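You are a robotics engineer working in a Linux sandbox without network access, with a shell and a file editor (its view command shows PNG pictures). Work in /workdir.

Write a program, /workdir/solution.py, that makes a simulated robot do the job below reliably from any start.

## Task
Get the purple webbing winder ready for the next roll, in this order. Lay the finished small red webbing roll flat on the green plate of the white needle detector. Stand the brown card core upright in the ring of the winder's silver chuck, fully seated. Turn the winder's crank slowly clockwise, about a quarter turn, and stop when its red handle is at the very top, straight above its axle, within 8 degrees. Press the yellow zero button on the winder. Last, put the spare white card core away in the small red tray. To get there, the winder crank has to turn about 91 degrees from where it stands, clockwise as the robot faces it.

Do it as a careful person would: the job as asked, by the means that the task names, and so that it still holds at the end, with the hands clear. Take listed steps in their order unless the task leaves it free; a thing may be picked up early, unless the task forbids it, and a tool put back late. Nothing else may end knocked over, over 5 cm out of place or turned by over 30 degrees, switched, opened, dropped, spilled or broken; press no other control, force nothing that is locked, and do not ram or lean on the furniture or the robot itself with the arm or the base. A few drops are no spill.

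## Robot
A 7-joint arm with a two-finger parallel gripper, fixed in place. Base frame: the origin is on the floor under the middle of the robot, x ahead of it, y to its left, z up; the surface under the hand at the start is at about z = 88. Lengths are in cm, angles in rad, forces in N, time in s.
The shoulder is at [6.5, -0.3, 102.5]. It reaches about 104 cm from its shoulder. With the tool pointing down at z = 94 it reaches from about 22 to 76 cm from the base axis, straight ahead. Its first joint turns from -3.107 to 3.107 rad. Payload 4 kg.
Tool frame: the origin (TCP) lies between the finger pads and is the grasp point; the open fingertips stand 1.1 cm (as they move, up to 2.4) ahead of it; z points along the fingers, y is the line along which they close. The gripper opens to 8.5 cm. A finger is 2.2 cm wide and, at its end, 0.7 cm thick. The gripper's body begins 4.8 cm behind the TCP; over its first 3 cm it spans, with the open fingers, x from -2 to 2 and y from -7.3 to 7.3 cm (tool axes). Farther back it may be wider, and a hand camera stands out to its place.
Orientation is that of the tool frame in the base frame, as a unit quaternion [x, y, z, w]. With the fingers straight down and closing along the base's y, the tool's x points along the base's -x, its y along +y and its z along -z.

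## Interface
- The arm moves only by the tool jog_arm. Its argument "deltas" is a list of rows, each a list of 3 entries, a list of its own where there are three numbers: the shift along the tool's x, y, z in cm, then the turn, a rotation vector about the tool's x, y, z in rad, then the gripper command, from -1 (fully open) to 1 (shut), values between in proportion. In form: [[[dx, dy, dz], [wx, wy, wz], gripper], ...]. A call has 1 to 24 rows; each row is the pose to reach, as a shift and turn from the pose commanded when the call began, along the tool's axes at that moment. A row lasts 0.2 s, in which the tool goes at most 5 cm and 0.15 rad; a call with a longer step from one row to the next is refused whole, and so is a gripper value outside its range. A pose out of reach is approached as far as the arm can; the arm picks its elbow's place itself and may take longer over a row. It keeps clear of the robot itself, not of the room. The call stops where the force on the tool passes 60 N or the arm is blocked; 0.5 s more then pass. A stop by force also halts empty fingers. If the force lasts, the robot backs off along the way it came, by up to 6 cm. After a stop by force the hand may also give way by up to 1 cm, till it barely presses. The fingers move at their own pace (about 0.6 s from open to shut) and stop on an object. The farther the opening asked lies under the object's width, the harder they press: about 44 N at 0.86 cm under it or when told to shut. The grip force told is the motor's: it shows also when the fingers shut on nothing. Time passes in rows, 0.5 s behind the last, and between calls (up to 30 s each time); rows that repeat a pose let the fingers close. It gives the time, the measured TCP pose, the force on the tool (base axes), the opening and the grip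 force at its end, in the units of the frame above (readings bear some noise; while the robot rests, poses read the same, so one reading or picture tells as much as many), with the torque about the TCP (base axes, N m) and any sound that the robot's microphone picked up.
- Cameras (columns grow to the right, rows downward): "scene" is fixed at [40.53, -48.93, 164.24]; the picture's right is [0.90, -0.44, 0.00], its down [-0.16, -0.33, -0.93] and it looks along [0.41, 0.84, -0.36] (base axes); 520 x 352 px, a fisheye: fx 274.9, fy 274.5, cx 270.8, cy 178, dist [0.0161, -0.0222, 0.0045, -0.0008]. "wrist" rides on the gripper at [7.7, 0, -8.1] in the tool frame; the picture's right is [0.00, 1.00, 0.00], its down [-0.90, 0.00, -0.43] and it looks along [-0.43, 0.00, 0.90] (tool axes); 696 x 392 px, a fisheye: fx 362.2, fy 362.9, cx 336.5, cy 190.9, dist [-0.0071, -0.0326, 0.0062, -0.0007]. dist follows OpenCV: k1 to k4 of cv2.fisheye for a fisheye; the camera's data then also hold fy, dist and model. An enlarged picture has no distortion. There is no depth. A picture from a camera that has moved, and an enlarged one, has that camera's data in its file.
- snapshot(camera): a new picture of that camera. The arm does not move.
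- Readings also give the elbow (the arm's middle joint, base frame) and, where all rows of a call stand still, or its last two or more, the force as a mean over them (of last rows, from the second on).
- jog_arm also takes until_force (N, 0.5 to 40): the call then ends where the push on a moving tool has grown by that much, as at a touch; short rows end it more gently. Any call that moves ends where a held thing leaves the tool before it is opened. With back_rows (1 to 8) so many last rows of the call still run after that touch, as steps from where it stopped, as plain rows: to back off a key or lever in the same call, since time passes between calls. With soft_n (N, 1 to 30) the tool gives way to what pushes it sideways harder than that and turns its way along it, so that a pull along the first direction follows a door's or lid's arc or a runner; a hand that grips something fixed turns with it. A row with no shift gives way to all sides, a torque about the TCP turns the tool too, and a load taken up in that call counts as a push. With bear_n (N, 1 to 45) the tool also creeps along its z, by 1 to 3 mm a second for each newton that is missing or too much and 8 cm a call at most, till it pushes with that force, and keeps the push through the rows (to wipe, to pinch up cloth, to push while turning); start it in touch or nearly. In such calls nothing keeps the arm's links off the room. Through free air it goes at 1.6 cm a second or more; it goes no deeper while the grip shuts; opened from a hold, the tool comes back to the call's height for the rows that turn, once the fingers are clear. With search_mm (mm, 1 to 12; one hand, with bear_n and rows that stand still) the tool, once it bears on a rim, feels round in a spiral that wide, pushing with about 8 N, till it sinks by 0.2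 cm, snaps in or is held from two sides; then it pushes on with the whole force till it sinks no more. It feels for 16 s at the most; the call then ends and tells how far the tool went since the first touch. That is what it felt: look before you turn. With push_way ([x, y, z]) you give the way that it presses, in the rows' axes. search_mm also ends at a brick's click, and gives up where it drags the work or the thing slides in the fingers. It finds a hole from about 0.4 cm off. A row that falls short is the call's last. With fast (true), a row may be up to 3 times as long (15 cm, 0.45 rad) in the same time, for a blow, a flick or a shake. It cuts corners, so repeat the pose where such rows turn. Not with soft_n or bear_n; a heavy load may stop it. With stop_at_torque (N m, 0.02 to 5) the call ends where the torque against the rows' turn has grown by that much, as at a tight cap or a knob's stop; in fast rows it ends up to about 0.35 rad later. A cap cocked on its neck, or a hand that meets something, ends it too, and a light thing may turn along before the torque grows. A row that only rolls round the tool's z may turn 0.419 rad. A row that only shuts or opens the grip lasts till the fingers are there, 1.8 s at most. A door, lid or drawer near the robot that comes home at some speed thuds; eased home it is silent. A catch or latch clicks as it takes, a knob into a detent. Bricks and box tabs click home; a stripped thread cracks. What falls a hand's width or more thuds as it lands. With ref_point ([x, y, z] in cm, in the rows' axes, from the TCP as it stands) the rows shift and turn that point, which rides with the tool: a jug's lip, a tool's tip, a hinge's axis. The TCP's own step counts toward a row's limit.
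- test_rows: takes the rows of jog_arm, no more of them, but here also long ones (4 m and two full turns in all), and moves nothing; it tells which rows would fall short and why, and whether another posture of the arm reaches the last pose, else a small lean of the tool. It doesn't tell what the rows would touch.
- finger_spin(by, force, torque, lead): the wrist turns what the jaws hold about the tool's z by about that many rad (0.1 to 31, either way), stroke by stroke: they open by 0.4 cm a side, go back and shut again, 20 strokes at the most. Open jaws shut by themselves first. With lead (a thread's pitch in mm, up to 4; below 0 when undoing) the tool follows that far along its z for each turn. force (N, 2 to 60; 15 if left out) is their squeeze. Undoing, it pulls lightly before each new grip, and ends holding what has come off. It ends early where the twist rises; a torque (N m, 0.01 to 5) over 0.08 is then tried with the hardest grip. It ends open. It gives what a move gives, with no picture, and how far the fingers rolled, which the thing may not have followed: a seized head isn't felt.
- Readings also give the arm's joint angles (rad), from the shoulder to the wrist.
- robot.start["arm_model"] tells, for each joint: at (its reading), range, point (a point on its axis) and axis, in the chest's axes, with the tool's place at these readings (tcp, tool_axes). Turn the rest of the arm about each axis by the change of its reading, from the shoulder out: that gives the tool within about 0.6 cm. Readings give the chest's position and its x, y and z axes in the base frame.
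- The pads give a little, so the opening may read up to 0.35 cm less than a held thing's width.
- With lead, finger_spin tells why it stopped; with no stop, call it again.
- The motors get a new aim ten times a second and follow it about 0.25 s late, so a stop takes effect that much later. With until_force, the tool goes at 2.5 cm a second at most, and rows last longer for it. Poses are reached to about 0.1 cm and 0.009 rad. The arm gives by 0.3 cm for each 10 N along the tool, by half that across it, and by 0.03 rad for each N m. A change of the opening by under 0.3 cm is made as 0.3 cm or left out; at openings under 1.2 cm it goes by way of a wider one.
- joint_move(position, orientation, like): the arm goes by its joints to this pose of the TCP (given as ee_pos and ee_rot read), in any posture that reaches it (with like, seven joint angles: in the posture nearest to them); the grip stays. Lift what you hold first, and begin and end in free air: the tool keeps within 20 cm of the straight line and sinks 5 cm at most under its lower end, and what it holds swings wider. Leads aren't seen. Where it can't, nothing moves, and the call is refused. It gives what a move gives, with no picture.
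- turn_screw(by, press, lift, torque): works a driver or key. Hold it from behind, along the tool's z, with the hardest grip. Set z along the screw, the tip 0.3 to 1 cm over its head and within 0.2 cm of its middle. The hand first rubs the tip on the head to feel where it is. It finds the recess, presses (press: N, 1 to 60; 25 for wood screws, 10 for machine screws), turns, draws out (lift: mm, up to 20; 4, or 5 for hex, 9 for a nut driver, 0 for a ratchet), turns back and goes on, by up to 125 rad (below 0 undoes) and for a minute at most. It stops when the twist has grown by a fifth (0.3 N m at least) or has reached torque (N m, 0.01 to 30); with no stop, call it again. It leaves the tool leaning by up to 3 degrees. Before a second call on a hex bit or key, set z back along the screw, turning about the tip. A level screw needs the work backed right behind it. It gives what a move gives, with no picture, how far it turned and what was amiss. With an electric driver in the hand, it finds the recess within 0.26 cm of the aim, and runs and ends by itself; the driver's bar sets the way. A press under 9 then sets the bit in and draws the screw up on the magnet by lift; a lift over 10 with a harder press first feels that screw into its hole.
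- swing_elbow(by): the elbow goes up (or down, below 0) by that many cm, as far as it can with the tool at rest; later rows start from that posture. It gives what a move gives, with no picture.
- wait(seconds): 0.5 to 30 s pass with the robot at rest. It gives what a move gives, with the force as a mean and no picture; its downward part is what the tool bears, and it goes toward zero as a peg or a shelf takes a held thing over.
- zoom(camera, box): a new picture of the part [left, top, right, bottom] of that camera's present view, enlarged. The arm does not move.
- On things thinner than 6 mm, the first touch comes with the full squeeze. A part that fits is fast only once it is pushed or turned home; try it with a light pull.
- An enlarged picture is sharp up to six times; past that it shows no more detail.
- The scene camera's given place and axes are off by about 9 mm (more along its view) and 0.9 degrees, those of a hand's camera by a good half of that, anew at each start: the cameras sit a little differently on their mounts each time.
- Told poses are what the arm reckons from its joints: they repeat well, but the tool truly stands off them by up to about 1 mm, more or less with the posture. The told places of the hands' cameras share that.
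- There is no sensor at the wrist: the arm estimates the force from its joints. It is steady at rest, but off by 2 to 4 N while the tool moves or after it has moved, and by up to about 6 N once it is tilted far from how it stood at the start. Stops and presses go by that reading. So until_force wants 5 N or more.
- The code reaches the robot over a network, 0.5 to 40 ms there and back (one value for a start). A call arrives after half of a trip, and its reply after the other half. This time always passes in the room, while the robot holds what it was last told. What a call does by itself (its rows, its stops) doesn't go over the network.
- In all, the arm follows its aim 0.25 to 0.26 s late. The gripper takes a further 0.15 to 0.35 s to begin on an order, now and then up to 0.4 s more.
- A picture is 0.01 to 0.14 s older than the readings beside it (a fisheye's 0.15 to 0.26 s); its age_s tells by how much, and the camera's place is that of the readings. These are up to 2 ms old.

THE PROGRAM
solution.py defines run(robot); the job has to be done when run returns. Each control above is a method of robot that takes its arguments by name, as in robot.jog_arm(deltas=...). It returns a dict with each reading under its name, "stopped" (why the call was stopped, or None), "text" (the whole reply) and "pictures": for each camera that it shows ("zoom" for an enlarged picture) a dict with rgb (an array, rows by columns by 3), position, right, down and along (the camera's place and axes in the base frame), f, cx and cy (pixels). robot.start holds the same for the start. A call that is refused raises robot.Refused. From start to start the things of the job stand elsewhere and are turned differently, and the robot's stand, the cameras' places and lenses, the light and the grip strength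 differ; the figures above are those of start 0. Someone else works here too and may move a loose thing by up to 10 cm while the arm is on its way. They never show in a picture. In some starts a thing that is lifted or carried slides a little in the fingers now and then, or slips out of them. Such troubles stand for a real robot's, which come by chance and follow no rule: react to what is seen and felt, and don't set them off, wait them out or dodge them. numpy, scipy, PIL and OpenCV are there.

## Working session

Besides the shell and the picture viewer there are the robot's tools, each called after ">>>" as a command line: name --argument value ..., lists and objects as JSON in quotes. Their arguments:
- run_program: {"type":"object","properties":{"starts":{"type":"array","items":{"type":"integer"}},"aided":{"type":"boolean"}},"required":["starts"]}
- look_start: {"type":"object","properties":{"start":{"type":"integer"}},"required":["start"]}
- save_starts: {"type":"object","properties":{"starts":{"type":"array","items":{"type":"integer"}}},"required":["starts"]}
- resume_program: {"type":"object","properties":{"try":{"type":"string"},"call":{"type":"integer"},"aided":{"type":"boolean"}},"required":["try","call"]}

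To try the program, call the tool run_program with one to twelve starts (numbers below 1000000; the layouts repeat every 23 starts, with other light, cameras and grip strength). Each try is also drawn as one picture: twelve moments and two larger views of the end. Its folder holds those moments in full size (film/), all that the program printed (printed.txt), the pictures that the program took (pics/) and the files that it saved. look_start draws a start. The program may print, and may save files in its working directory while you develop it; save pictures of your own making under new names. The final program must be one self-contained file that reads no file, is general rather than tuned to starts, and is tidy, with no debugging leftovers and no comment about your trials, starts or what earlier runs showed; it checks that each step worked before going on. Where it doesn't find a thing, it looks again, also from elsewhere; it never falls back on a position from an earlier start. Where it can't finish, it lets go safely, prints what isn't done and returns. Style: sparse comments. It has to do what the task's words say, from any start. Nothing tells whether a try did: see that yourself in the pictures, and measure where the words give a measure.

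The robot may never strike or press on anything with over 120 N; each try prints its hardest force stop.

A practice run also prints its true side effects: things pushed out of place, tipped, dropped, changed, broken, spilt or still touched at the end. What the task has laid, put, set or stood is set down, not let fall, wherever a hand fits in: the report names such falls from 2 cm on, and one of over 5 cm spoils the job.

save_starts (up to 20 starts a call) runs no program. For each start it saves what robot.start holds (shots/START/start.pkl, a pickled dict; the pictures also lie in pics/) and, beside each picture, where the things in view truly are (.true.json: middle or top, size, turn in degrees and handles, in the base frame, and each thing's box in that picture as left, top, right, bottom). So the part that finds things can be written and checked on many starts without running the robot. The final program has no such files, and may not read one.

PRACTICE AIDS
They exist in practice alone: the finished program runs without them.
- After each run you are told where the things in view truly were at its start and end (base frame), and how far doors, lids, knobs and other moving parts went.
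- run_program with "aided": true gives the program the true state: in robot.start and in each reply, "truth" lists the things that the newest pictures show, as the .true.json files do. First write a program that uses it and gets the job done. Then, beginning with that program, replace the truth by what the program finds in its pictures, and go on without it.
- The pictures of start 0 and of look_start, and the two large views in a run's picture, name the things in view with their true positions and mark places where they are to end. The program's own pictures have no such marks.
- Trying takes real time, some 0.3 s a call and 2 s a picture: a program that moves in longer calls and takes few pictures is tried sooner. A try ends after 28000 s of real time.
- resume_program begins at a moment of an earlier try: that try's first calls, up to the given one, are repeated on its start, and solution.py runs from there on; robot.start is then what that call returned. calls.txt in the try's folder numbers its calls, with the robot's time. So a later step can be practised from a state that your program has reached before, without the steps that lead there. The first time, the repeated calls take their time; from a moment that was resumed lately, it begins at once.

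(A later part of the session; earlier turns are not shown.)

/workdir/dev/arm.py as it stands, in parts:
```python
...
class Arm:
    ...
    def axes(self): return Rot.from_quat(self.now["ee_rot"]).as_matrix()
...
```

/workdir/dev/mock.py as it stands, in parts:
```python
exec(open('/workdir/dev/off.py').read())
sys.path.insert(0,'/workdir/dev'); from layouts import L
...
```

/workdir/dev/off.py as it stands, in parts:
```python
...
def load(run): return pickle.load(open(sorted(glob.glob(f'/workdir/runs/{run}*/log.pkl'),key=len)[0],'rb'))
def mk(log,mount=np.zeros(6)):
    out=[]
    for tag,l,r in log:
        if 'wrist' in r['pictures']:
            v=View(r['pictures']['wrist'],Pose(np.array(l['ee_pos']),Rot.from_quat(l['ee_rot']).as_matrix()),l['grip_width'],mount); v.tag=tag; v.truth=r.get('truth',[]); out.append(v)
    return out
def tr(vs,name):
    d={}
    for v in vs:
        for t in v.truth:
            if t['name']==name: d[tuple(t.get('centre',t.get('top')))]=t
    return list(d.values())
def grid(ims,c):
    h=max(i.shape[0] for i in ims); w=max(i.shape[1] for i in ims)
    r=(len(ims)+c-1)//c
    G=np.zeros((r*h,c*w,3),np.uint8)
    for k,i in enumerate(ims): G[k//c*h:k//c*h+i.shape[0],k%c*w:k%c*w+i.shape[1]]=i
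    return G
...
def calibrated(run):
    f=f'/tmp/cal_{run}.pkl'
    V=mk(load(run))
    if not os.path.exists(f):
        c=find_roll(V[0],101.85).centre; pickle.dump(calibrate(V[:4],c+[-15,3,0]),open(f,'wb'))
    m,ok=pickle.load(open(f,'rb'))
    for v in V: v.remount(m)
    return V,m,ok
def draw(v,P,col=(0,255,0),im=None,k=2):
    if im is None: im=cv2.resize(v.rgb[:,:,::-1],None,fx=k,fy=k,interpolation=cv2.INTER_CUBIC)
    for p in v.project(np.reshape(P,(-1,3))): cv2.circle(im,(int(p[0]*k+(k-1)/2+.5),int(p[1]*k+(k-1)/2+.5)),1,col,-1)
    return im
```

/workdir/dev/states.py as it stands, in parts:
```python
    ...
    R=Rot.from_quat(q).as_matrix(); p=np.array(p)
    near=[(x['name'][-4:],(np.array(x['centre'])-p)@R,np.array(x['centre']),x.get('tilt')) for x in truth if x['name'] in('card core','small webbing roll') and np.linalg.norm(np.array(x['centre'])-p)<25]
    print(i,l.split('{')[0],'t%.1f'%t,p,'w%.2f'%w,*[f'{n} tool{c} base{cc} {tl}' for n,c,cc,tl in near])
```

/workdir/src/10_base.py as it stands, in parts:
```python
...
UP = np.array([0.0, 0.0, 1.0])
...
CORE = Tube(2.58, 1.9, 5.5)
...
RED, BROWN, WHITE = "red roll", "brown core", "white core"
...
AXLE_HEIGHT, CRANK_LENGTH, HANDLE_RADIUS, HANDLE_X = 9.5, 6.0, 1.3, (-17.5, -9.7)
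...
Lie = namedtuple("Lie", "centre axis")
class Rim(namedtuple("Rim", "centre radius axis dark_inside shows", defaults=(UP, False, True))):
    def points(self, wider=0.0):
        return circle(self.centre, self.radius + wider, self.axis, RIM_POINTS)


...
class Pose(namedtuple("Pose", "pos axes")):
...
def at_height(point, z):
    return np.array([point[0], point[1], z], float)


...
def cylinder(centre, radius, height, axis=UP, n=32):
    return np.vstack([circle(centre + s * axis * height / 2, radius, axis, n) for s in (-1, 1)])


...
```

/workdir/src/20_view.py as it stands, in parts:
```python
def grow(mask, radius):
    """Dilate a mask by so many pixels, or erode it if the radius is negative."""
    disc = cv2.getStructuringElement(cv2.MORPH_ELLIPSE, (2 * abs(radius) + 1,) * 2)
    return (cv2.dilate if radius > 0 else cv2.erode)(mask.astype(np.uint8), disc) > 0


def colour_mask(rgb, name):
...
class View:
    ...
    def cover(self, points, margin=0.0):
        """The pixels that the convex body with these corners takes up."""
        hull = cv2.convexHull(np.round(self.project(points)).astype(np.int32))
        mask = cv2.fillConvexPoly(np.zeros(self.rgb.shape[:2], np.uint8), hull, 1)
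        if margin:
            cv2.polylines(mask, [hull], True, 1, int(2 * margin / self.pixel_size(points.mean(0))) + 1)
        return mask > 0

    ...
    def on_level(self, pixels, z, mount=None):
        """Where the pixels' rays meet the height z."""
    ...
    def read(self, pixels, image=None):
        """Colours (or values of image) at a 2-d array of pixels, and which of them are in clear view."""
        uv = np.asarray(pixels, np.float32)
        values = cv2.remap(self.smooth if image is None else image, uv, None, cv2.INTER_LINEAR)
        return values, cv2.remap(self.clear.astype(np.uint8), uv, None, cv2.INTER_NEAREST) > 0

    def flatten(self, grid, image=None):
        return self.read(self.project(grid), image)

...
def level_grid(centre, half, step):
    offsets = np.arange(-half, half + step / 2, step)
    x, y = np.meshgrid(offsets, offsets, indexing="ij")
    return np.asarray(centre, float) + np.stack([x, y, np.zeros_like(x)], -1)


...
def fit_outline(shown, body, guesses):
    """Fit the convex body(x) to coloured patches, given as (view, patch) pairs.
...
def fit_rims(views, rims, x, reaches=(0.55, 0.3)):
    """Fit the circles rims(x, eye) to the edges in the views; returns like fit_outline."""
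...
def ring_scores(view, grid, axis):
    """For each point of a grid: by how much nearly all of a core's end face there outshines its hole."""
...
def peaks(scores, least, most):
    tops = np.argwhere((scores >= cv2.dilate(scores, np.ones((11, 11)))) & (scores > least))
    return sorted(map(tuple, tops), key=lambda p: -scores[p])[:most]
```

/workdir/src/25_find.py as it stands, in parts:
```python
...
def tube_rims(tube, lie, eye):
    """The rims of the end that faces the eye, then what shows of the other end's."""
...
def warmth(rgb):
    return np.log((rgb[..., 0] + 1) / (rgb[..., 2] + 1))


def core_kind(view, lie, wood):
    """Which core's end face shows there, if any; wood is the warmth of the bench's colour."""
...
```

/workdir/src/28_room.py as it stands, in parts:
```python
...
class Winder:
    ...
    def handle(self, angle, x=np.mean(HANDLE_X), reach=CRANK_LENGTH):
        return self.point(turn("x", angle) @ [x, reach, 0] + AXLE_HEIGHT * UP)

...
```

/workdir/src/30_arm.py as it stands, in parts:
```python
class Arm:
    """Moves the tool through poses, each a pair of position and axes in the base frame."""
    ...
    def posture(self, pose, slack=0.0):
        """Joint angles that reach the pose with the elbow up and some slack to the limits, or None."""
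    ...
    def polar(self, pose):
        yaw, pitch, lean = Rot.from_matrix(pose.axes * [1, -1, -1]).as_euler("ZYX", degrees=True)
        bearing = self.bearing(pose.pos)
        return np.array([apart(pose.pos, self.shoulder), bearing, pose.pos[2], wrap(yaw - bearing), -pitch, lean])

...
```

```bash
cd /workdir && python - <<'EOF'
exec(open('dev/off.py').read())
ims=[]
for s in (1,2,3,4,5,7):
    V=mk(load(f'013_start{s}'))
    for name in (RED,BROWN,WHITE):
        vs=[v for v in V if v.tag==name]
        im=vs[0].rgb[:,100:600,::-1].copy() if vs else np.zeros((392,500,3),np.uint8)
        cv2.putText(im,f'{s}',(5,25),0,0.9,(0,255,255),2)
        ims.append(cv2.resize(im,None,fx=0.66,fy=0.66,interpolation=cv2.INTER_AREA))
        print(s,name,[(t['centre'],t.get('tilt')) for t in (vs[0].truth if vs else []) if t['name']==('small webbing roll' if name==RED else 'card core')])
V=mk(load('013_start9')); vs=[v for v in V if v.tag==RED]
for v in vs[:3]+V[-3:]: ims.append(cv2.resize(v.rgb[:,100:600,::-1],None,fx=0.66,fy=0.66,interpolation=cv2.INTER_AREA))
print([t for t in vs[0].truth if t['name']=='small webbing roll'])
cv2.imwrite('v/drops.png',grid(ims,6))
EOF
tail -n 5 runs/013_start6/trace.txt | cut -c1-420
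```

```text
1 red roll [([65.7, 7.1, 90.0], 8)]
1 brown core [([44.5, 13.2, 90.7], 0), ([54.4, 40.8, 90.7], 0)]
1 white core [([44.5, 13.2, 90.7], 0), ([56.0, 18.6, 102.6], 25)]
2 red roll [([56.2, 30.7, 101.8], 0)]
2 brown core [([28.7, 30.8, 107.7], 29), ([28.5, 48.0, 90.7], 0)]
2 white core [([13.3, 33.4, 2.6], 90), ([55.3, 30.2, 105.8], 0)]
3 red roll [([59.2, 13.6, 90.2], 10)]
3 brown core [([24.2, 50.5, 107.8], 29), ([30.9, 32.2, 90.7], 0)]
3 white core [([20.7, 51.2, 90.6], 90), ([44.3, 29.6, 102.0], 7)]
4 red roll [([61.5, 10.3, 89.5], 2)]
4 brown core [([31.4, 48.1, 90.6], 90), ([58.0, 42.8, 90.7], 0)]
4 white core [([31.4, 48.1, 90.6], 90), ([55.6, 30.2, 102.6], 26)]
5 red roll [([61.6, 6.6, 90.0], 8)]
5 brown core [([46.0, 41.5, 90.7], 0), ([40.3, 30.1, 90.7], 0)]
5 white core [([46.0, 41.5, 90.7], 0), ([57.8, 23.8, 103.3], 0)]
7 red roll [([48.5, 29.3, 101.8], 0)]
7 brown core [([31.1, 35.0, 107.5], 27), ([25.2, 52.5, 90.7], 0)]
7 white core [([24.3, 33.6, 90.7], 0), ([36.1, 32.4, 90.6], 90)]
[{'name': 'small webbing roll', 'centre': [58.0, 32.9, 101.8], 'size': [10.9, 10.9, 2.5], 'yaw': 177.0, 'tilt': 0, 'foot_top_z': [100.6, 103.1]}]
jog_arm 22 {} 98.2 [34.68, 12.12, 110.04] [0.0, -0.9, -0.9] 0.9 [-2.662, 0.375, -3.005, 2.1, 0.028, 0.89, 0.047] ['mean force: [-0.27, -1.17, -0.9]'] 11 [('roll', [66.8, 8.9, 89.5], 2), ('core', [35.2, 14.7, 107.4], 30), ('core', [54.7, 49.4, 90.7], 0), ('tray', [36.7, -18.6, 90.7], 0)]
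jog_arm 1 {} 99.0 [34.68, 12.12, 110.05] [-0.1, -1.0, -1.1] 0.9 [-2.662, 0.377, -3.005, 2.1, 0.028, 0.89, 0.047] ['mean force: [-0.14, -0.96, -0.95]'] 11 [('roll', [66.8, 8.9, 89.5], 2), ('core', [35.2, 14.7, 107.4], 30), ('core', [54.7, 49.4, 90.7], 0), ('tray', [36.7, -18.6, 90.7], 0)]
jog_arm 14 {} 103.1 [31.34, 19.95, 108.15] [-0.3, -0.7, 0.4] 0.9 [-1.649, -0.147, -2.882, 1.89, 0.71, 1.435, -2.091] [] 12 [('roll', [66.8, 8.9, 89.5], 2), ('core', [34.3, 20.5, 105.9], 44), ('core', [54.7, 49.4, 90.7], 0), ('tray', [36.7, -18.6, 90.7], 0)]
jog_arm 1 {} 103.8 [31.35, 19.94, 108.15] [-0.4, -0.7, 0.3] 0.9 [-1.649, -0.147, -2.882, 1.89, 0.71, 1.435, -2.091] ['mean force: [-0.36, -0.72, 0.4]'] 12 [('roll', [66.8, 8.9, 89.5], 2), ('core', [34.3, 20.5, 105.9], 44), ('core', [54.7, 49.4, 90.7], 0), ('tray', [36.7, -18.6, 90.7], 0)]
jog_arm 24 {} 106.2 [34.48, 22.44, 128.09] [-1.5, -0.8, -1.1] 0.9 [-1.684, -0.161, -2.82, 1.223, 0.752, 1.866, -1.587] ["out of reach, approached as far as the arm can: row 9 (row 9: the arm would meet the robot's body; short by 1.2 cm and 0.122 rad)"] 13 [('roll', [66.8, 8.9, 89.5], 2), ('core', [37.4, 23.0, 125.9], 44), ('core', [54.7, 49.4, 90.7], 0), ('tray', [36.7, -18.6, 90.7], 0)]
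```

View /workdir/v/drops.png

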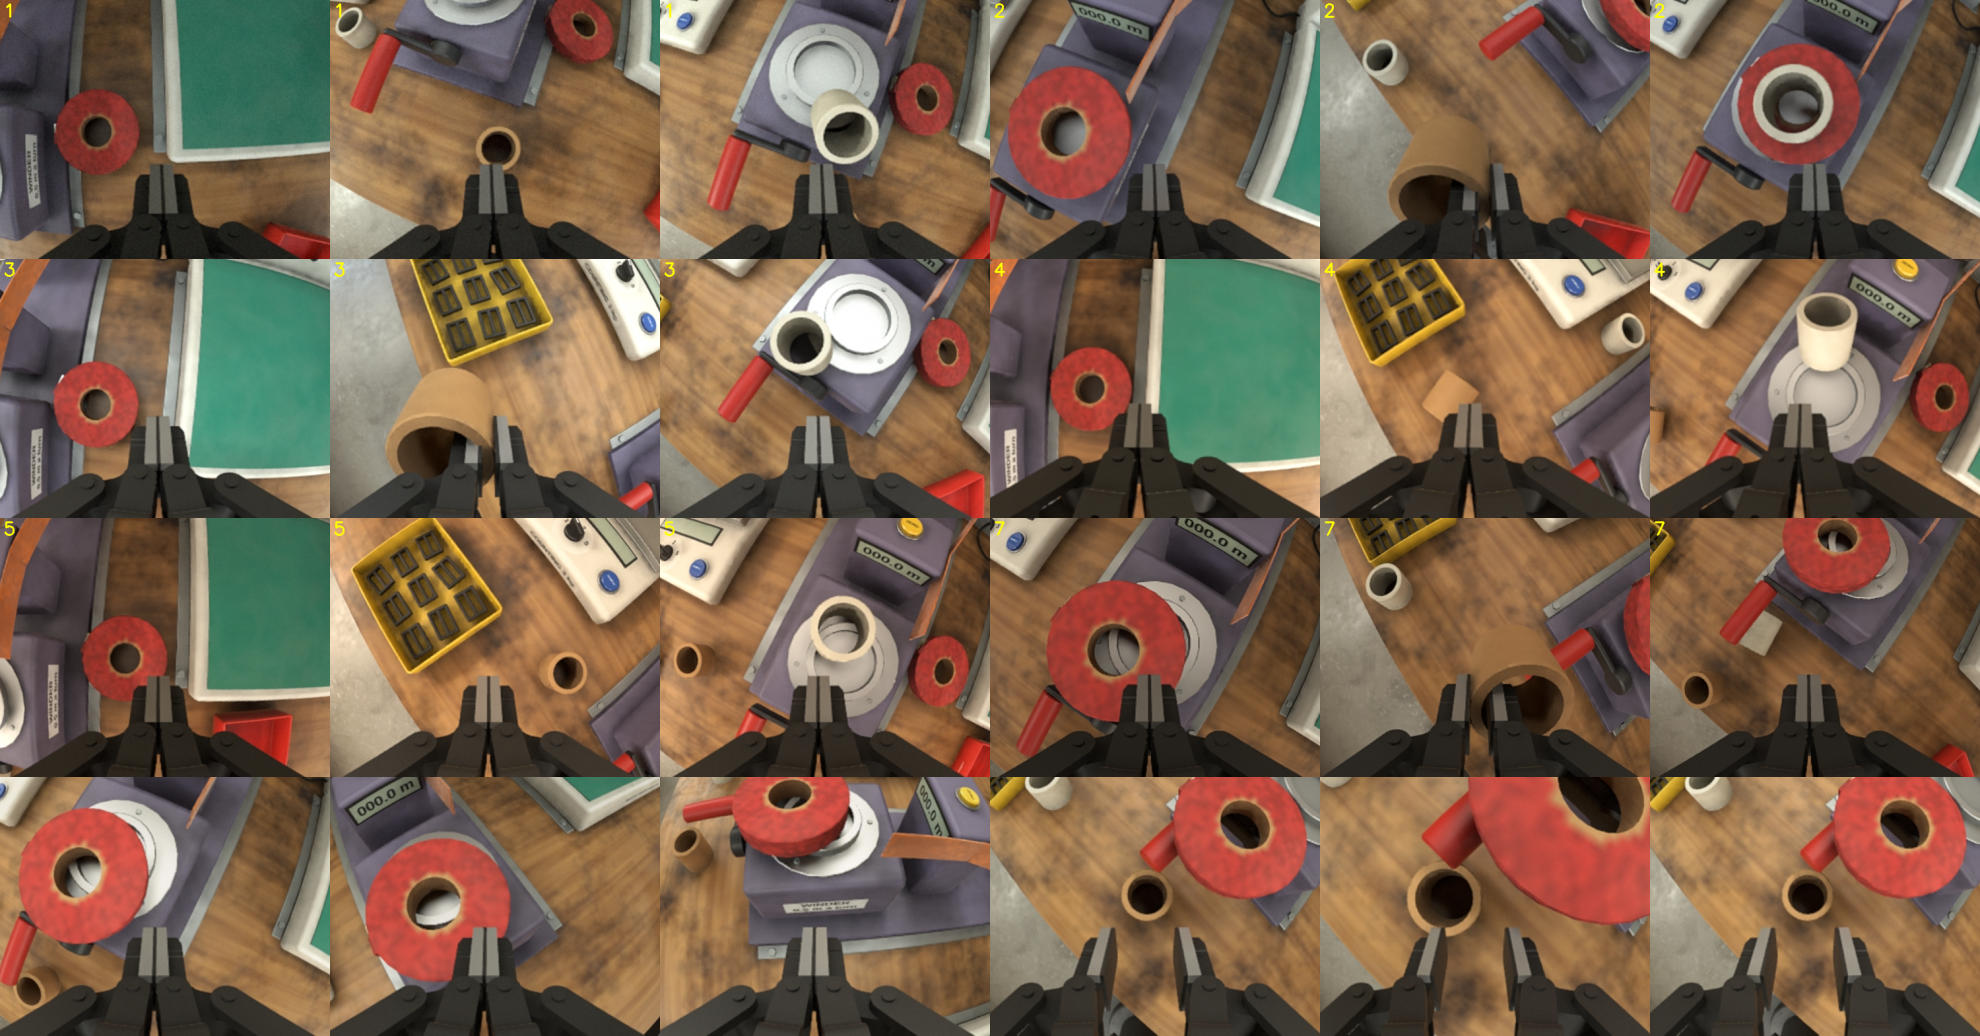

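```bash
cd /workdir && python - <<'EOF'
import re
for run,a,b in (('013_start6',20,42),('013_start9',26,52)):
    for i,l in enumerate(open(f'runs/{run}/trace.txt').read().split('\n')):
        if a<=i<b and not l.startswith('jog_arm 1 {}'):
            l=l.split(" [('")[0]; l=re.sub(r"'mean force[^']*'",'',l); print(i,l[:260])
    print()
EOF
```

```text
20 jog_arm 15 {} 57.5 [61.38, 9.13, 108.08] [-0.8, -1.2, 0.0] 0.0 [0.461, 0.56, -0.182, 1.292, 0.895, 1.452, -1.841] [] 7
22 jog_arm 21 {} 63.4 [61.5, -7.8, 108.13] [-0.8, 0.8, 0.6] 0.0 [-1.127, 1.035, -1.573, 1.269, 0.436, 1.223, 0.934] [] 8
24 jog_arm 13 {} 67.4 [71.48, 0.84, 104.98] [-2.3, 0.4, 0.7] 0.0 [-0.265, 0.419, -0.396, 1.656, 0.538, 0.347, -0.459] [] 9
26 jog_arm 24 {} 74.1 [44.59, 46.37, 106.62] [-0.3, -0.1, -1.2] 3.01 [0.703, 0.826, -0.609, 0.632, 0.449, 1.763, -0.265] [] 10
27 jog_arm 3 {} 75.2 [44.76, 46.37, 99.98] [-0.5, -0.9, 0.1] 3.01 [0.637, 0.841, -0.646, 0.846, 0.459, 1.567, -0.325] [] 10
30 jog_arm 12 {'until_force': 8} 80.1 [44.71, 46.58, 93.14] [-1.2, 0.2, 0.4] 3.01 [0.623, 0.874, -0.62, 1.011, 0.476, 1.381, -0.368] [] 11
31 jog_arm 2 {} 81.4 [44.71, 46.57, 93.15] [-1.0, 0.2, 0.0] 0.77 [0.616, 0.873, -0.623, 1.016, 0.471, 1.374, -0.365] [] 11
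32 jog_arm 9 {} 83.7 [44.61, 46.6, 99.95] [-1.8, -1.0, -0.7] 0.77 [0.656, 0.84, -0.62, 0.841, 0.447, 1.571, -0.312] [] 11
33 jog_arm 24 {} 89.4 [41.18, 11.69, 96.83] [-0.9, 1.6, -1.2] 0.77 [-1.248, 1.258, -1.429, 2.061, 0.065, 0.721, 1.541] [] 11
35 jog_arm 2 {} 91.8 [41.37, 11.62, 93.86] [-2.3, 1.4, 0.6] 3.23 [-1.227, 1.312, -1.374, 2.058, 0.108, 0.703, 1.576] [] 11
36 jog_arm 5 {} 93.3 [41.08, 6.08, 96.14] [0.6, 2.7, -1.2] 3.23 [-1.34, 1.29, -1.415, 1.967, 0.093, 0.906, 1.588] [] 11
37 jog_arm 22 {} 98.2 [34.68, 12.12, 110.04] [0.0, -0.9, -0.9] 0.9 [-2.662, 0.375, -3.005, 2.1, 0.028, 0.89, 0.047] [] 11
39 jog_arm 14 {} 103.1 [31.34, 19.95, 108.15] [-0.3, -0.7, 0.4] 0.9 [-1.649, -0.147, -2.882, 1.89, 0.71, 1.435, -2.091] [] 12
41 jog_arm 24 {} 106.2 [34.48, 22.44, 128.09] [-1.5, -0.8, -1.1] 0.9 [-1.684, -0.161, -2.82, 1.223, 0.752, 1.866, -1.587] ["out of reach, approached as far as the arm can: row 9 (row 9: the arm would meet the robot's body; short by 1.2 cm and 0.122 rad)"] 13

27 jog_arm 14 {} 76.0 [40.53, 32.46, 99.22] [-0.5, 0.8, 2.3] 2.99 [0.487, 0.208, -0.3, 1.915, 0.093, 0.614, -0.047] [] 10
29 jog_arm 7 {} 79.1 [37.81, 32.88, 106.8] [0.5, -1.2, 1.7] 2.99 [0.475, 0.028, -0.335, 1.904, 0.028, 0.682, -0.024] [] 11
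31 jog_arm 8 {} 83.3 [40.57, 32.54, 99.23] [-0.2, -1.7, 0.9] 2.99 [0.483, 0.211, -0.304, 1.909, 0.091, 0.618, -0.047] [] 12
33 jog_arm 8 {} 86.7 [37.92, 33.04, 106.82] [0.5, -0.6, 1.0] 2.99 [0.471, 0.033, -0.339, 1.897, 0.026, 0.686, -0.017] [] 13
35 jog_arm 8 {} 90.9 [40.46, 32.57, 99.26] [-0.8, -1.1, 1.6] 2.99 [0.487, 0.208, -0.309, 1.913, 0.105, 0.616, -0.065] [] 14
37 jog_arm 7 {} 93.8 [37.98, 32.88, 106.78] [0.7, -0.8, 2.1] 2.99 [0.457, 0.033, -0.34, 1.897, 0.003, 0.689, 0.0] [] 15
39 jog_arm 7 {} 97.8 [40.47, 32.65, 99.26] [0.4, -1.6, 2.1] 2.99 [0.482, 0.209, -0.316, 1.915, 0.11, 0.613, -0.063] [] 16
41 jog_arm 7 {} 100.9 [37.96, 32.94, 106.79] [0.5, -1.3, 1.3] 2.99 [0.456, 0.035, -0.349, 1.894, 0.016, 0.691, -0.009] [] 17
43 jog_arm 7 {} 104.5 [40.55, 32.6, 99.23] [0.1, -0.5, 1.7] 2.99 [0.475, 0.209, -0.319, 1.916, 0.108, 0.607, -0.059] [] 18
45 jog_arm 7 {} 107.8 [37.9, 32.97, 106.87] [0.7, -0.7, 1.4] 2.99 [0.452, 0.033, -0.356, 1.892, 0.021, 0.695, -0.023] [] 19
```

```bash
cd /workdir && python - <<'EOF'
exec(open('dev/off.py').read())
V,m,ok=calibrated('013_start9')
wood=np.median(np.concatenate([warmth(view.smooth[colour_mask(view.rgb, "brown") & view.clear]) for view in V[:4]]))
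for v in V[10:13]:
    z=90.75
    grid_=level_grid(v.on_level(v.middle, z + CORE.height / 2), 42, 0.3)
    sc=ring_scores(v,grid_,UP)
    for spot in peaks(sc,0.1,3):
        fit = fit_rims([v], lambda x, eye: tube_rims(CORE, Lie(at_height(x, z), UP), eye)[:2], grid_[spot][:2])
        lie=Lie(at_height(fit.x,z),UP)
        face = tube_rims(CORE, lie, v.pos)[0]
        rgb, seen = v.flatten(np.stack([face.points(-0.4), face.points((CORE.outer - CORE.inner) / 2)]))
        hole, ring = rgb[:, seen.all(0)] + 1
        colour = np.median(ring, 0)
        print(sc[spot],fit,core_kind(v,lie,wood),np.median(np.log(ring / hole)),np.median(abs(np.log(ring / colour)).max(1)),warmth(colour)-wood)
    print()
v=V[10]; lie=Lie(np.array([41.4,36.4,90.75]),UP)
im=draw(v,np.vstack([r.points() for r in tube_rims(CORE,lie,v.pos)[:2]]))
im[cv2.resize((~v.clear).astype(np.uint8),None,fx=2,fy=2)>0]//=2
cv2.imwrite('v/a.png',im[200:700,400:1100])
import re
for f in sorted(glob.glob('runs/01[123]*/trace.txt')):
    q=np.array([eval(re.findall(r'\[[^\[\]]*\]',l.split('}')[1])[2]) for l in open(f).read().split('\n')])
    print(f[5:16],'max|q3| %.2f min q6 %.2f'%(abs(q[1:,2]).max(),q[:,5].min()),end='; ')
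EOF
```

```text
1.2784834 Fit(x=array([41.24, 36.42]), seen=np.float64(0.8888888888888888), met=np.float64(0.7777777777777778)) None 1.9043446 0.18771805 -0.0138376355
0.37505054 Fit(x=array([54.6 , 32.92]), seen=np.float64(0.8958333333333333), met=np.float64(0.4513888888888889)) None 1.0664436 1.0703864 0.03266573
0.3711524 Fit(x=array([12.35, 41.9 ]), seen=np.float64(0.4652777777777778), met=np.float64(0.3194444444444444)) None 0.4502953 0.40890375 -0.062078416

1.1167521 Fit(x=array([41.22, 36.39]), seen=np.float64(1.0), met=np.float64(0.9027777777777778)) brown core 1.7767813 0.11379417 -0.02360946
0.62906885 Fit(x=array([53.86, 33.94]), seen=np.float64(1.0), met=np.float64(0.4305555555555556)) None 1.1323643 0.9944428 0.039334953
0.40024805 Fit(x=array([42.42, 56.38]), seen=np.float64(0.45138888888888884), met=np.float64(0.4305555555555556)) white core 1.1757103 0.014080002 -0.5782669

1.1731882 Fit(x=array([41.25, 36.42]), seen=np.float64(0.8888888888888888), met=np.float64(0.7847222222222222)) None 1.9035745 0.1769405 -0.0066616535
0.3394165 Fit(x=array([12.32, 41.97]), seen=np.float64(0.5069444444444444), met=np.float64(0.375)) None 0.4853054 0.3876547 -0.092482686
0.262666 Fit(x=array([55.38, 34.22]), seen=np.float64(0.6319444444444444), met=np.float64(0.2777777777777778)) None 0.492694 0.41156366 0.09967977

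011_start4/ max|q3| 0.71 min q6 0.53; 012_start23 max|q3| 0.96 min q6 0.63; 012_start24 max|q3| 1.85 min q6 0.56; 012_start25 max|q3| 1.23 min q6 0.52; 012_start26 max|q3| 1.19 min q6 0.10; 012_start27 max|q3| 0.56 min q6 0.51; 012_start28 max|q3| 2.79 min q6 0.60; 012_start29 max|q3| 1.00 min q6 0.63; 012_start30 max|q3| 1.15 min q6 0.08; 013_start1/ max|q3| 1.75 min q6 0.36; 013_start2/ max|q3| 2.08 min q6 0.30; 013_start3/ max|q3| 2.11 min q6 0.35; 013_start4/ max|q3| 1.07 min q6 0.36; 013_start5/ max|q3| 2.87 min q6 0.35; 013_start6/ max|q3| 3.00 min q6 0.35; 013_start7/ max|q3| 1.46 min q6 0.39; 013_start9/ max|q3| 1.23 min q6 0.30; 
```

View /workdir/v/a.png

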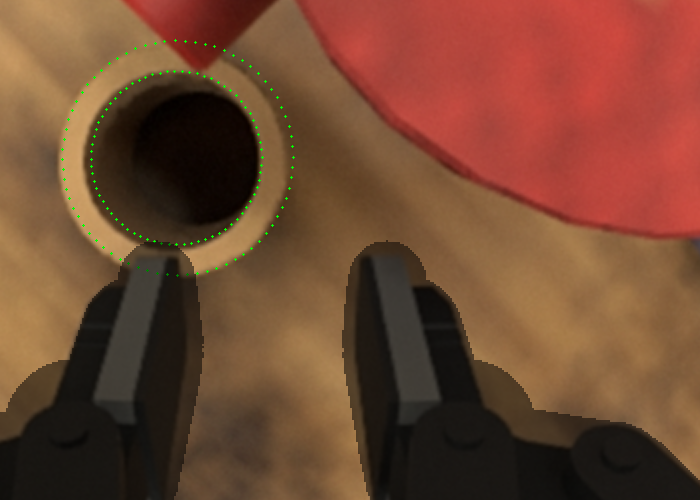

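```bash
cd /workdir && cat > dev/joints.py <<'EOF'
import re,sys,pickle
exec(open('/workdir/dev/off.py').read())
start=pickle.load(open('/workdir/shots/0/start.pkl','rb'))
class R: pass
r=R(); r.start=start; arm=Arm(r)
for run in sys.argv[1:]:
    S=pickle.load(open(f'/workdir/runs/{run}/states.pkl','rb'))
    last=0
    for i,(l,s) in enumerate(zip(open(f'/workdir/runs/{run}/trace.txt').read().split('\n'),S)):
        q=np.array(eval(re.findall(r'\[[^\[\]]*\]',l.split('}')[1])[2]))
        pose=Pose(np.array(s[1]),Rot.from_quat(s[2]).as_matrix())
        if abs(q[2]-last)>0.15:
            print(i,l.split('{')[0],'polar',np.round(arm.polar(pose)),'q',q,'elbow z %.0f'%(102.5+42.8*np.cos(q[1])),'model',np.array(arm.posture(pose) or [0])[[-3,-2]] if arm.posture(pose) else None)
            last=q[2]
    print()
EOF
python dev/joints.py 012_start28 012_start24 012_start26
```

```text
0 jog_arm 4  polar [  31.   -9.  122. -171.    0.    0.] q [-2.21 -0.42 -1.28  1.25 -0.44  1.98 -2.37] elbow z 142 model None
1 joint_move 0  polar [ 35.  16. 134. -16.  28.   0.] q [ 0.37 -0.1  -0.08  1.1   0.2   1.7  -0.37] elbow z 145 model [0.21 1.7 ]
3 jog_arm 16  polar [ 42.  37. 119.  69.  18.   0.] q [ 0.48  0.21  0.07  1.19 -0.33  1.7   1.4 ] elbow z 144 model [-0.31  1.7 ]
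5 jog_arm 17  polar [ 42.  27. 120. -13.  50.   0.] q [ 0.03 -0.32 -0.46  1.94  0.12  0.65 -0.35] elbow z 143 model [0.57 0.75]
7 jog_arm 12  polar [ 42.  36. 120. -79.  18.   0.] q [ 0.23  0.4  -1.06  1.12  0.67  1.9  -1.84] elbow z 142 model [0.32 1.75]
9 jog_arm 17  polar [ 47. -23. 121.  -0.  41.   0.] q [-1.12 -0.12 -0.6   1.66 -0.17  0.87  0.15] elbow z 145 model [-0.    0.86]
11 jog_arm 23  polar [ 54.  28. 110.   2.   0.  -1.] q [ 0.14  0.7  -0.9   0.86  0.55  1.76 -0.27] elbow z 135 model [0.01 1.67]
22 jog_arm 3  polar [ 66. -17. 101.  33.   0.   0.] q [-0.41  1.05 -0.75  0.34  0.65  1.83  0.44] elbow z 124 model [-0.01  1.79]
25 jog_arm 23  polar [ 50.  24. 116.   0.  30.  -0.] q [-0.56  0.2  -1.19  1.52  0.31  1.03 -0.24] elbow z 144 model [-0.  1.]
27 jog_arm 20  polar [ 54.  56. 100.   4.  -0.   0.] q [ 0.51  0.78 -1.    1.19  0.63  1.5  -0.37] elbow z 133 model [-0.    1.36]
39 jog_arm 15  polar [ 41.  22. 116.  23.  45.  -0.] q [-1.63  0.49 -2.17  1.95  0.23  0.72  0.24] elbow z 140 model [-0.7  0.9]
41 jog_arm 15  polar [ 45.  37. 116. -72.  45.   1.] q [-1.81 -0.32 -2.79  1.41  0.68  1.48 -1.69] elbow z 143 model [0.77 1.58]
43 jog_arm 22  polar [ 48.  41. 105. -38.   5. -24.] q [-1.97 -0.66 -2.52  1.09  0.02  1.66 -0.6 ] elbow z 136 model [0.32 1.71]
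47 jog_arm 24  polar [ 43.  31. 103. -35.   2.  69.] q [-2.83 -0.55 -2.35  2.11 -1.34  1.74  1.11] elbow z 139 model [-1.28  1.32]
52 jog_arm 5  polar [ 41.  22. 116.  23.  45.   0.] q [-2.4   0.24 -2.51  1.96 -0.48  0.81  0.95] elbow z 144 model [-0.7  0.9]
54 jog_arm 15  polar [ 45.  37. 116. -72.  45.   0.] q [-1.81 -0.32 -2.79  1.42  0.68  1.47 -1.69] elbow z 143 model [0.77 1.58]
56 jog_arm 15  polar [ 41.  23. 116.  23.  45.  -0.] q [-1.31  0.71 -2.22  1.95  0.74  0.89 -0.27] elbow z 135 model [-0.7  0.9]
58 jog_arm 15  polar [ 45.  37. 116. -71.  45.   0.] q [-1.63 -0.36 -2.51  1.41  0.58  1.42 -1.6 ] elbow z 143 model [0.77 1.57]
60 jog_arm 19  polar [ 43.  18. 116.  52.  45.   0.] q [-1.06  0.97 -2.08  1.69  0.63  1.16  0.33] elbow z 127 model [-0.81  1.32]
62 jog_arm 15  polar [ 42.  34. 116. -44.  45.   0.] q [-1.72 -0.   -2.76  1.79  0.81  1.16 -1.48] elbow z 145 model [0.82 1.21]
64 jog_arm 16  polar [ 69.  19. 111.  -0.  25.   0.] q [-2.58 -0.66 -2.49  0.9  -0.5   1.26  0.28] elbow z 136 model [-0.    1.19]
74 jog_arm 24  polar [ 45. -13. 111. -47.   0.   0.] q [-2.79 -0.47 -2.08  1.26 -0.4   1.64 -0.41] elbow z 141 model [0.   1.54]

0 jog_arm 1  polar [  32.  -19.  128. -161.   -0.    0.] q [ 0.38  0.1   0.86  1.02 -0.09  2.05 -2.7 ] elbow z 145 model None
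1 joint_move 0  polar [ 35.  16. 134. -17.  28.   0.] q [ 0.5  -0.11  0.02  1.11  0.22  1.7  -0.4 ] elbow z 145 model [0.22 1.7 ]
5 jog_arm 17  polar [ 48.  24. 120. -12.  50.  -0.] q [ 0.07 -0.14 -0.46  1.83  0.36  0.63 -0.55] elbow z 145 model [0.54 0.68]
9 jog_arm 16  polar [ 51. -21. 122.   0.  42.  -0.] q [-0.65 -0.02 -0.27  1.58 -0.    0.84  0.01] elbow z 145 model [0.01 0.84]
11 jog_arm 24  polar [ 59.  26. 110.   5.  -0.   0.] q [ 0.28  0.79 -0.6   0.57  0.42  1.85 -0.08] elbow z 133 model [-0.01  1.82]
25 jog_arm 22  polar [ 55.  22. 116.  -0.  30.  -0.] q [-0.2   0.27 -0.79  1.39  0.31  1.06 -0.23] elbow z 144 model [0.01 1.03]
33 jog_arm 19  polar [ 59.  20. 108.  -5.   0.  -0.] q [ 0.14  0.79 -0.64  0.68  0.45  1.76 -0.27] elbow z 133 model [0.   1.72]
39 jog_arm 17  polar [ 45.  20. 116.  25.  45.  -1.] q [-0.91 -0.1  -0.81  1.86 -0.82  0.95  1.23] elbow z 145 model [-0.7   0.86]
43 jog_arm 24  polar [ 52.  40. 103. -29.  10. -48.] q [-1.76 -1.34 -1.23  0.82 -0.71  1.96 -0.04] elbow z 112 model [0.67 1.94]
47 jog_arm 24  polar [ 47.  27. 104. -38.  10.  47.] q [-2.2  -0.67 -1.61  1.98 -1.43  1.69  0.84] elbow z 136 model [-1.09  0.91]
50 jog_arm 24  polar [ 45.  20. 116.  25.  45.   0.] q [-1.59 -0.31 -1.18  1.84 -1.08  1.25  1.45] elbow z 143 model [-0.71  0.88]
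53 jog_arm 15  polar [ 50.  33. 116. -68.  46.  -0.] q [-1.62 -1.26 -0.79  1.33 -0.96  1.67 -0.39] elbow z 116 model [0.79 1.53]
55 jog_arm 15  polar [ 45.  20. 116.  25.  45.  -0.] q [-1.65 -0.38 -1.16  1.85 -1.14  1.33  1.5 ] elbow z 142 model [-0.71  0.87]
57 jog_arm 15  polar [ 50.  33. 116. -68.  45.   0.] q [-1.62 -1.25 -0.79  1.32 -0.97  1.68 -0.39] elbow z 116 model [0.78 1.53]
59 jog_arm 19  polar [ 48.  16. 116.  54.  45.   0.] q [-2.49 -0.44 -1.82  1.54 -1.17  1.75  1.87] elbow z 141 model [-0.8   1.32]
61 jog_arm 15  polar [ 46.  30. 116. -40.  45.  -0.] q [-1.44 -1.13 -0.79  1.72 -1.07  1.41  0.21] elbow z 121 model [0.8  1.12]
63 jog_arm 15  polar [ 73.  17. 111.   0.  25.   0.] q [-2.56 -0.99 -1.59  0.59 -1.38  1.63  0.36] elbow z 126 model [-0.    1.31]
67 jog_arm 20  polar [ 63.  42. 100.   3.  -0.  -0.] q [-2.13 -1.04 -1.84  0.66 -1.03  1.83  0.44] elbow z 124 model [0.01 1.6 ]
74 jog_arm 13  polar [ 44. -28. 101.  -2.  -0.  -0.] q [-2.88 -0.73 -1.68  1.52 -0.71  1.54  0.67] elbow z 134 model [0.01 1.25]
80 jog_arm 12  polar [ 39. -31. 107.  -0.  30.   0.] q [-2.15 -0.47 -1.03  2.02 -0.8   1.02  0.85] elbow z 141 model [-0.02  0.72]

5 jog_arm 17  polar [ 39.  34. 120. -13.  50.  -0.] q [ 0.05 -0.42 -0.47  1.98 -0.03  0.68 -0.19] elbow z 142 model [0.6 0.8]
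7 jog_arm 12  polar [ 40.  43. 120. -79.  18.   0.] q [ 0.8   0.2  -0.26  1.21  0.38  1.76 -1.62] elbow z 144 model [0.33 1.75]
9 jog_arm 15  polar [ 40. -20. 121.  -0.  42.   0.] q [ 0.35 -0.36  0.42  1.83  0.38  0.95 -0.36] elbow z 143 model [-0.01  0.89]
26 jog_arm 22  polar [ 48.  31. 116.  -0.  30.   0.] q [ 0.64  0.01  0.1   1.61 -0.01  1.    0.01] elbow z 145 model [-0.  1.]
28 jog_arm 21  polar [ 57.  65. 100.  -5.  -0.  -0.] q [ 1.1   0.67 -0.06  1.06  0.04  1.42 -0.1 ] elbow z 136 model [0.01 1.42]
34 jog_arm 20  polar [ 52.  29. 108. -13.   0.   0.] q [ 0.57  0.51  0.13  1.09 -0.07  1.55 -0.18] elbow z 140 model [-0.    1.54]
42 jog_arm 15  polar [ 45.  46. 116. -81.  45.   0.] q [ 1.54  0.38  0.39  1.34  0.63  1.61 -1.79] elbow z 142 model [0.75 1.69]
44 jog_arm 24  polar [ 48.  53. 105. -33.  18. -47.] q [ 1.43  0.76  0.23  1.08  0.56  1.83 -1.  ] elbow z 134 model [0.67 1.88]
49 jog_arm 24  polar [ 42.  40. 104. -58.  17.  49.] q [ 1.77 -0.34  1.18  2.42 -1.06  0.11  0.36] elbow z 143 model [-1.47  0.52]
51 jog_arm 6  polar [ 36.  37. 109. -55.  17.  49.] q [ 0.99 -0.41  0.61  2.36 -0.66  0.47 -0.01] elbow z 142 model [-1.08  0.8 ]
52 jog_arm 24  polar [ 38.  32. 116.  13.  45.  -0.] q [ 0.95 -0.38  0.4   2.05 -0.07  0.68  0.31] elbow z 142 model [-0.51  0.77]
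55 jog_arm 15  polar [ 45.  46. 116. -81.  45.   0.] q [ 0.83  0.47 -0.74  1.3   0.99  1.9  -2.07] elbow z 141 model [0.75 1.7 ]
57 jog_arm 15  polar [ 38.  32. 116.  13.  45.  -0.] q [ 1.22 -0.44  0.54  2.06  0.19  0.68  0.05] elbow z 141 model [-0.52  0.76]
59 jog_arm 15  polar [ 45.  46. 116. -80.  45.   0.] q [ 0.95  0.42 -0.51  1.31  0.9   1.82 -2.  ] elbow z 142 model [0.75 1.69]
61 jog_arm 19  polar [ 40.  27. 116.  42.  45.   0.] q [ 1.8  -0.68  1.08  1.87  0.2   0.92  0.55] elbow z 136 model [-0.81  1.23]
63 jog_arm 15  polar [ 41.  44. 116. -53.  45.  -0.] q [ 0.89  0.08 -0.46  1.72  0.84  1.39 -1.7 ] elbow z 145 model [0.8  1.36]
69 jog_arm 22  polar [ 40.  55. 100.  20.   0.   0.] q [ 0.44  0.34 -0.69  1.69  0.22  1.19  0.12] elbow z 143 model [-0.01  1.17]
75 jog_arm 24  polar [ 33.  -7. 108.  -8.  -0.  -0.] q [-0.23  0.06 -0.12  1.68  0.01  1.41 -0.14] elbow z 145 model [0.  1.4]
```

```bash
cd /workdir && python - <<'EOF'
exec(open('dev/off.py').read())
ims=[]
for run in ('012_start28','012_start24'):
    V,m,ok=calibrated(run)
    ch=np.array(tr(V,'webbing winder zero button')[0]['centre'])-[15,0,0]; ch[2]=88
    W=Winder(ch,ch+[15,0,16.9])
    idx=[i for i,v in enumerate(V) if abs(v.opening-4.5)<0.2]
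    print(run,idx)
    for i in idx[::2]:
        views=V[i:i+2]
        def body(x): return cylinder(W.handle(*x), HANDLE_RADIUS, np.ptp(HANDLE_X), W.axes[:, 0])
        reds = [colour_mask(view.rgb, "red") & view.clear for view in views]
        covers = {angle: [view.cover(body([angle])) for view in views] for angle in range(-90, 270, 10)}
        likely = sorted(covers, key=lambda a: -sum((r & c).sum() / (c.sum() + 50) for r, c in zip(reds, covers[a])))
        fits = [fit_outline([(view, red & grow(cover, 8)) for view, red, cover in zip(views, reds, covers[angle])], body, [[angle, np.mean(HANDLE_X), CRANK_LENGTH]]) for angle in likely[:4]]
        print(likely[:4],[(f.x,round(f.seen,2),round(f.met,2)) for f in fits[:2]])
        if run=='012_start28':
            for v in views: ims.append(draw(v,body([90]),k=1))
cv2.imwrite('v/a.png',grid(ims,2))
EOF
```

```text
012_start28 [13, 14, 15, 16, 17, 18]
[90, 80, 100, -50] [(array([ 89.87, -13.47,   5.59]), np.float64(0.58), np.float64(0.57)), (array([ 89.4 , -13.46,   5.49]), np.float64(0.59), np.float64(0.42))]
[90, 80, -50, 100] [(array([ 89.58, -13.53,   5.89]), np.float64(0.58), np.float64(0.58)), (array([ 89.32, -13.54,   5.83]), np.float64(0.57), np.float64(0.44))]
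[90, 80, 100, 260] [(array([ 89.45, -13.6 ,   5.8 ]), np.float64(1.0), np.float64(1.0)), (array([ 85.67, -13.66,   5.12]), np.float64(1.0), np.float64(0.74))]
012_start24 [13, 14, 15, 16, 17, 18]
[90, 80, 250, 100] [(array([ 88.99, -13.46,   5.84]), np.float64(0.52), np.float64(0.51)), (array([ 88.72, -13.46,   5.8 ]), np.float64(0.52), np.float64(0.38))]
[90, 80, 250, 100] [(array([ 89.04, -13.46,   5.78]), np.float64(0.52), np.float64(0.52)), (array([ 88.71, -13.47,   5.74]), np.float64(0.53), np.float64(0.39))]
[90, 80, 100, 260] [(array([ 89.21, -13.55,   5.8 ]), np.float64(0.98), np.float64(0.98)), (array([ 85.63, -13.65,   5.21]), np.float64(1.0), np.float64(0.79))]
```

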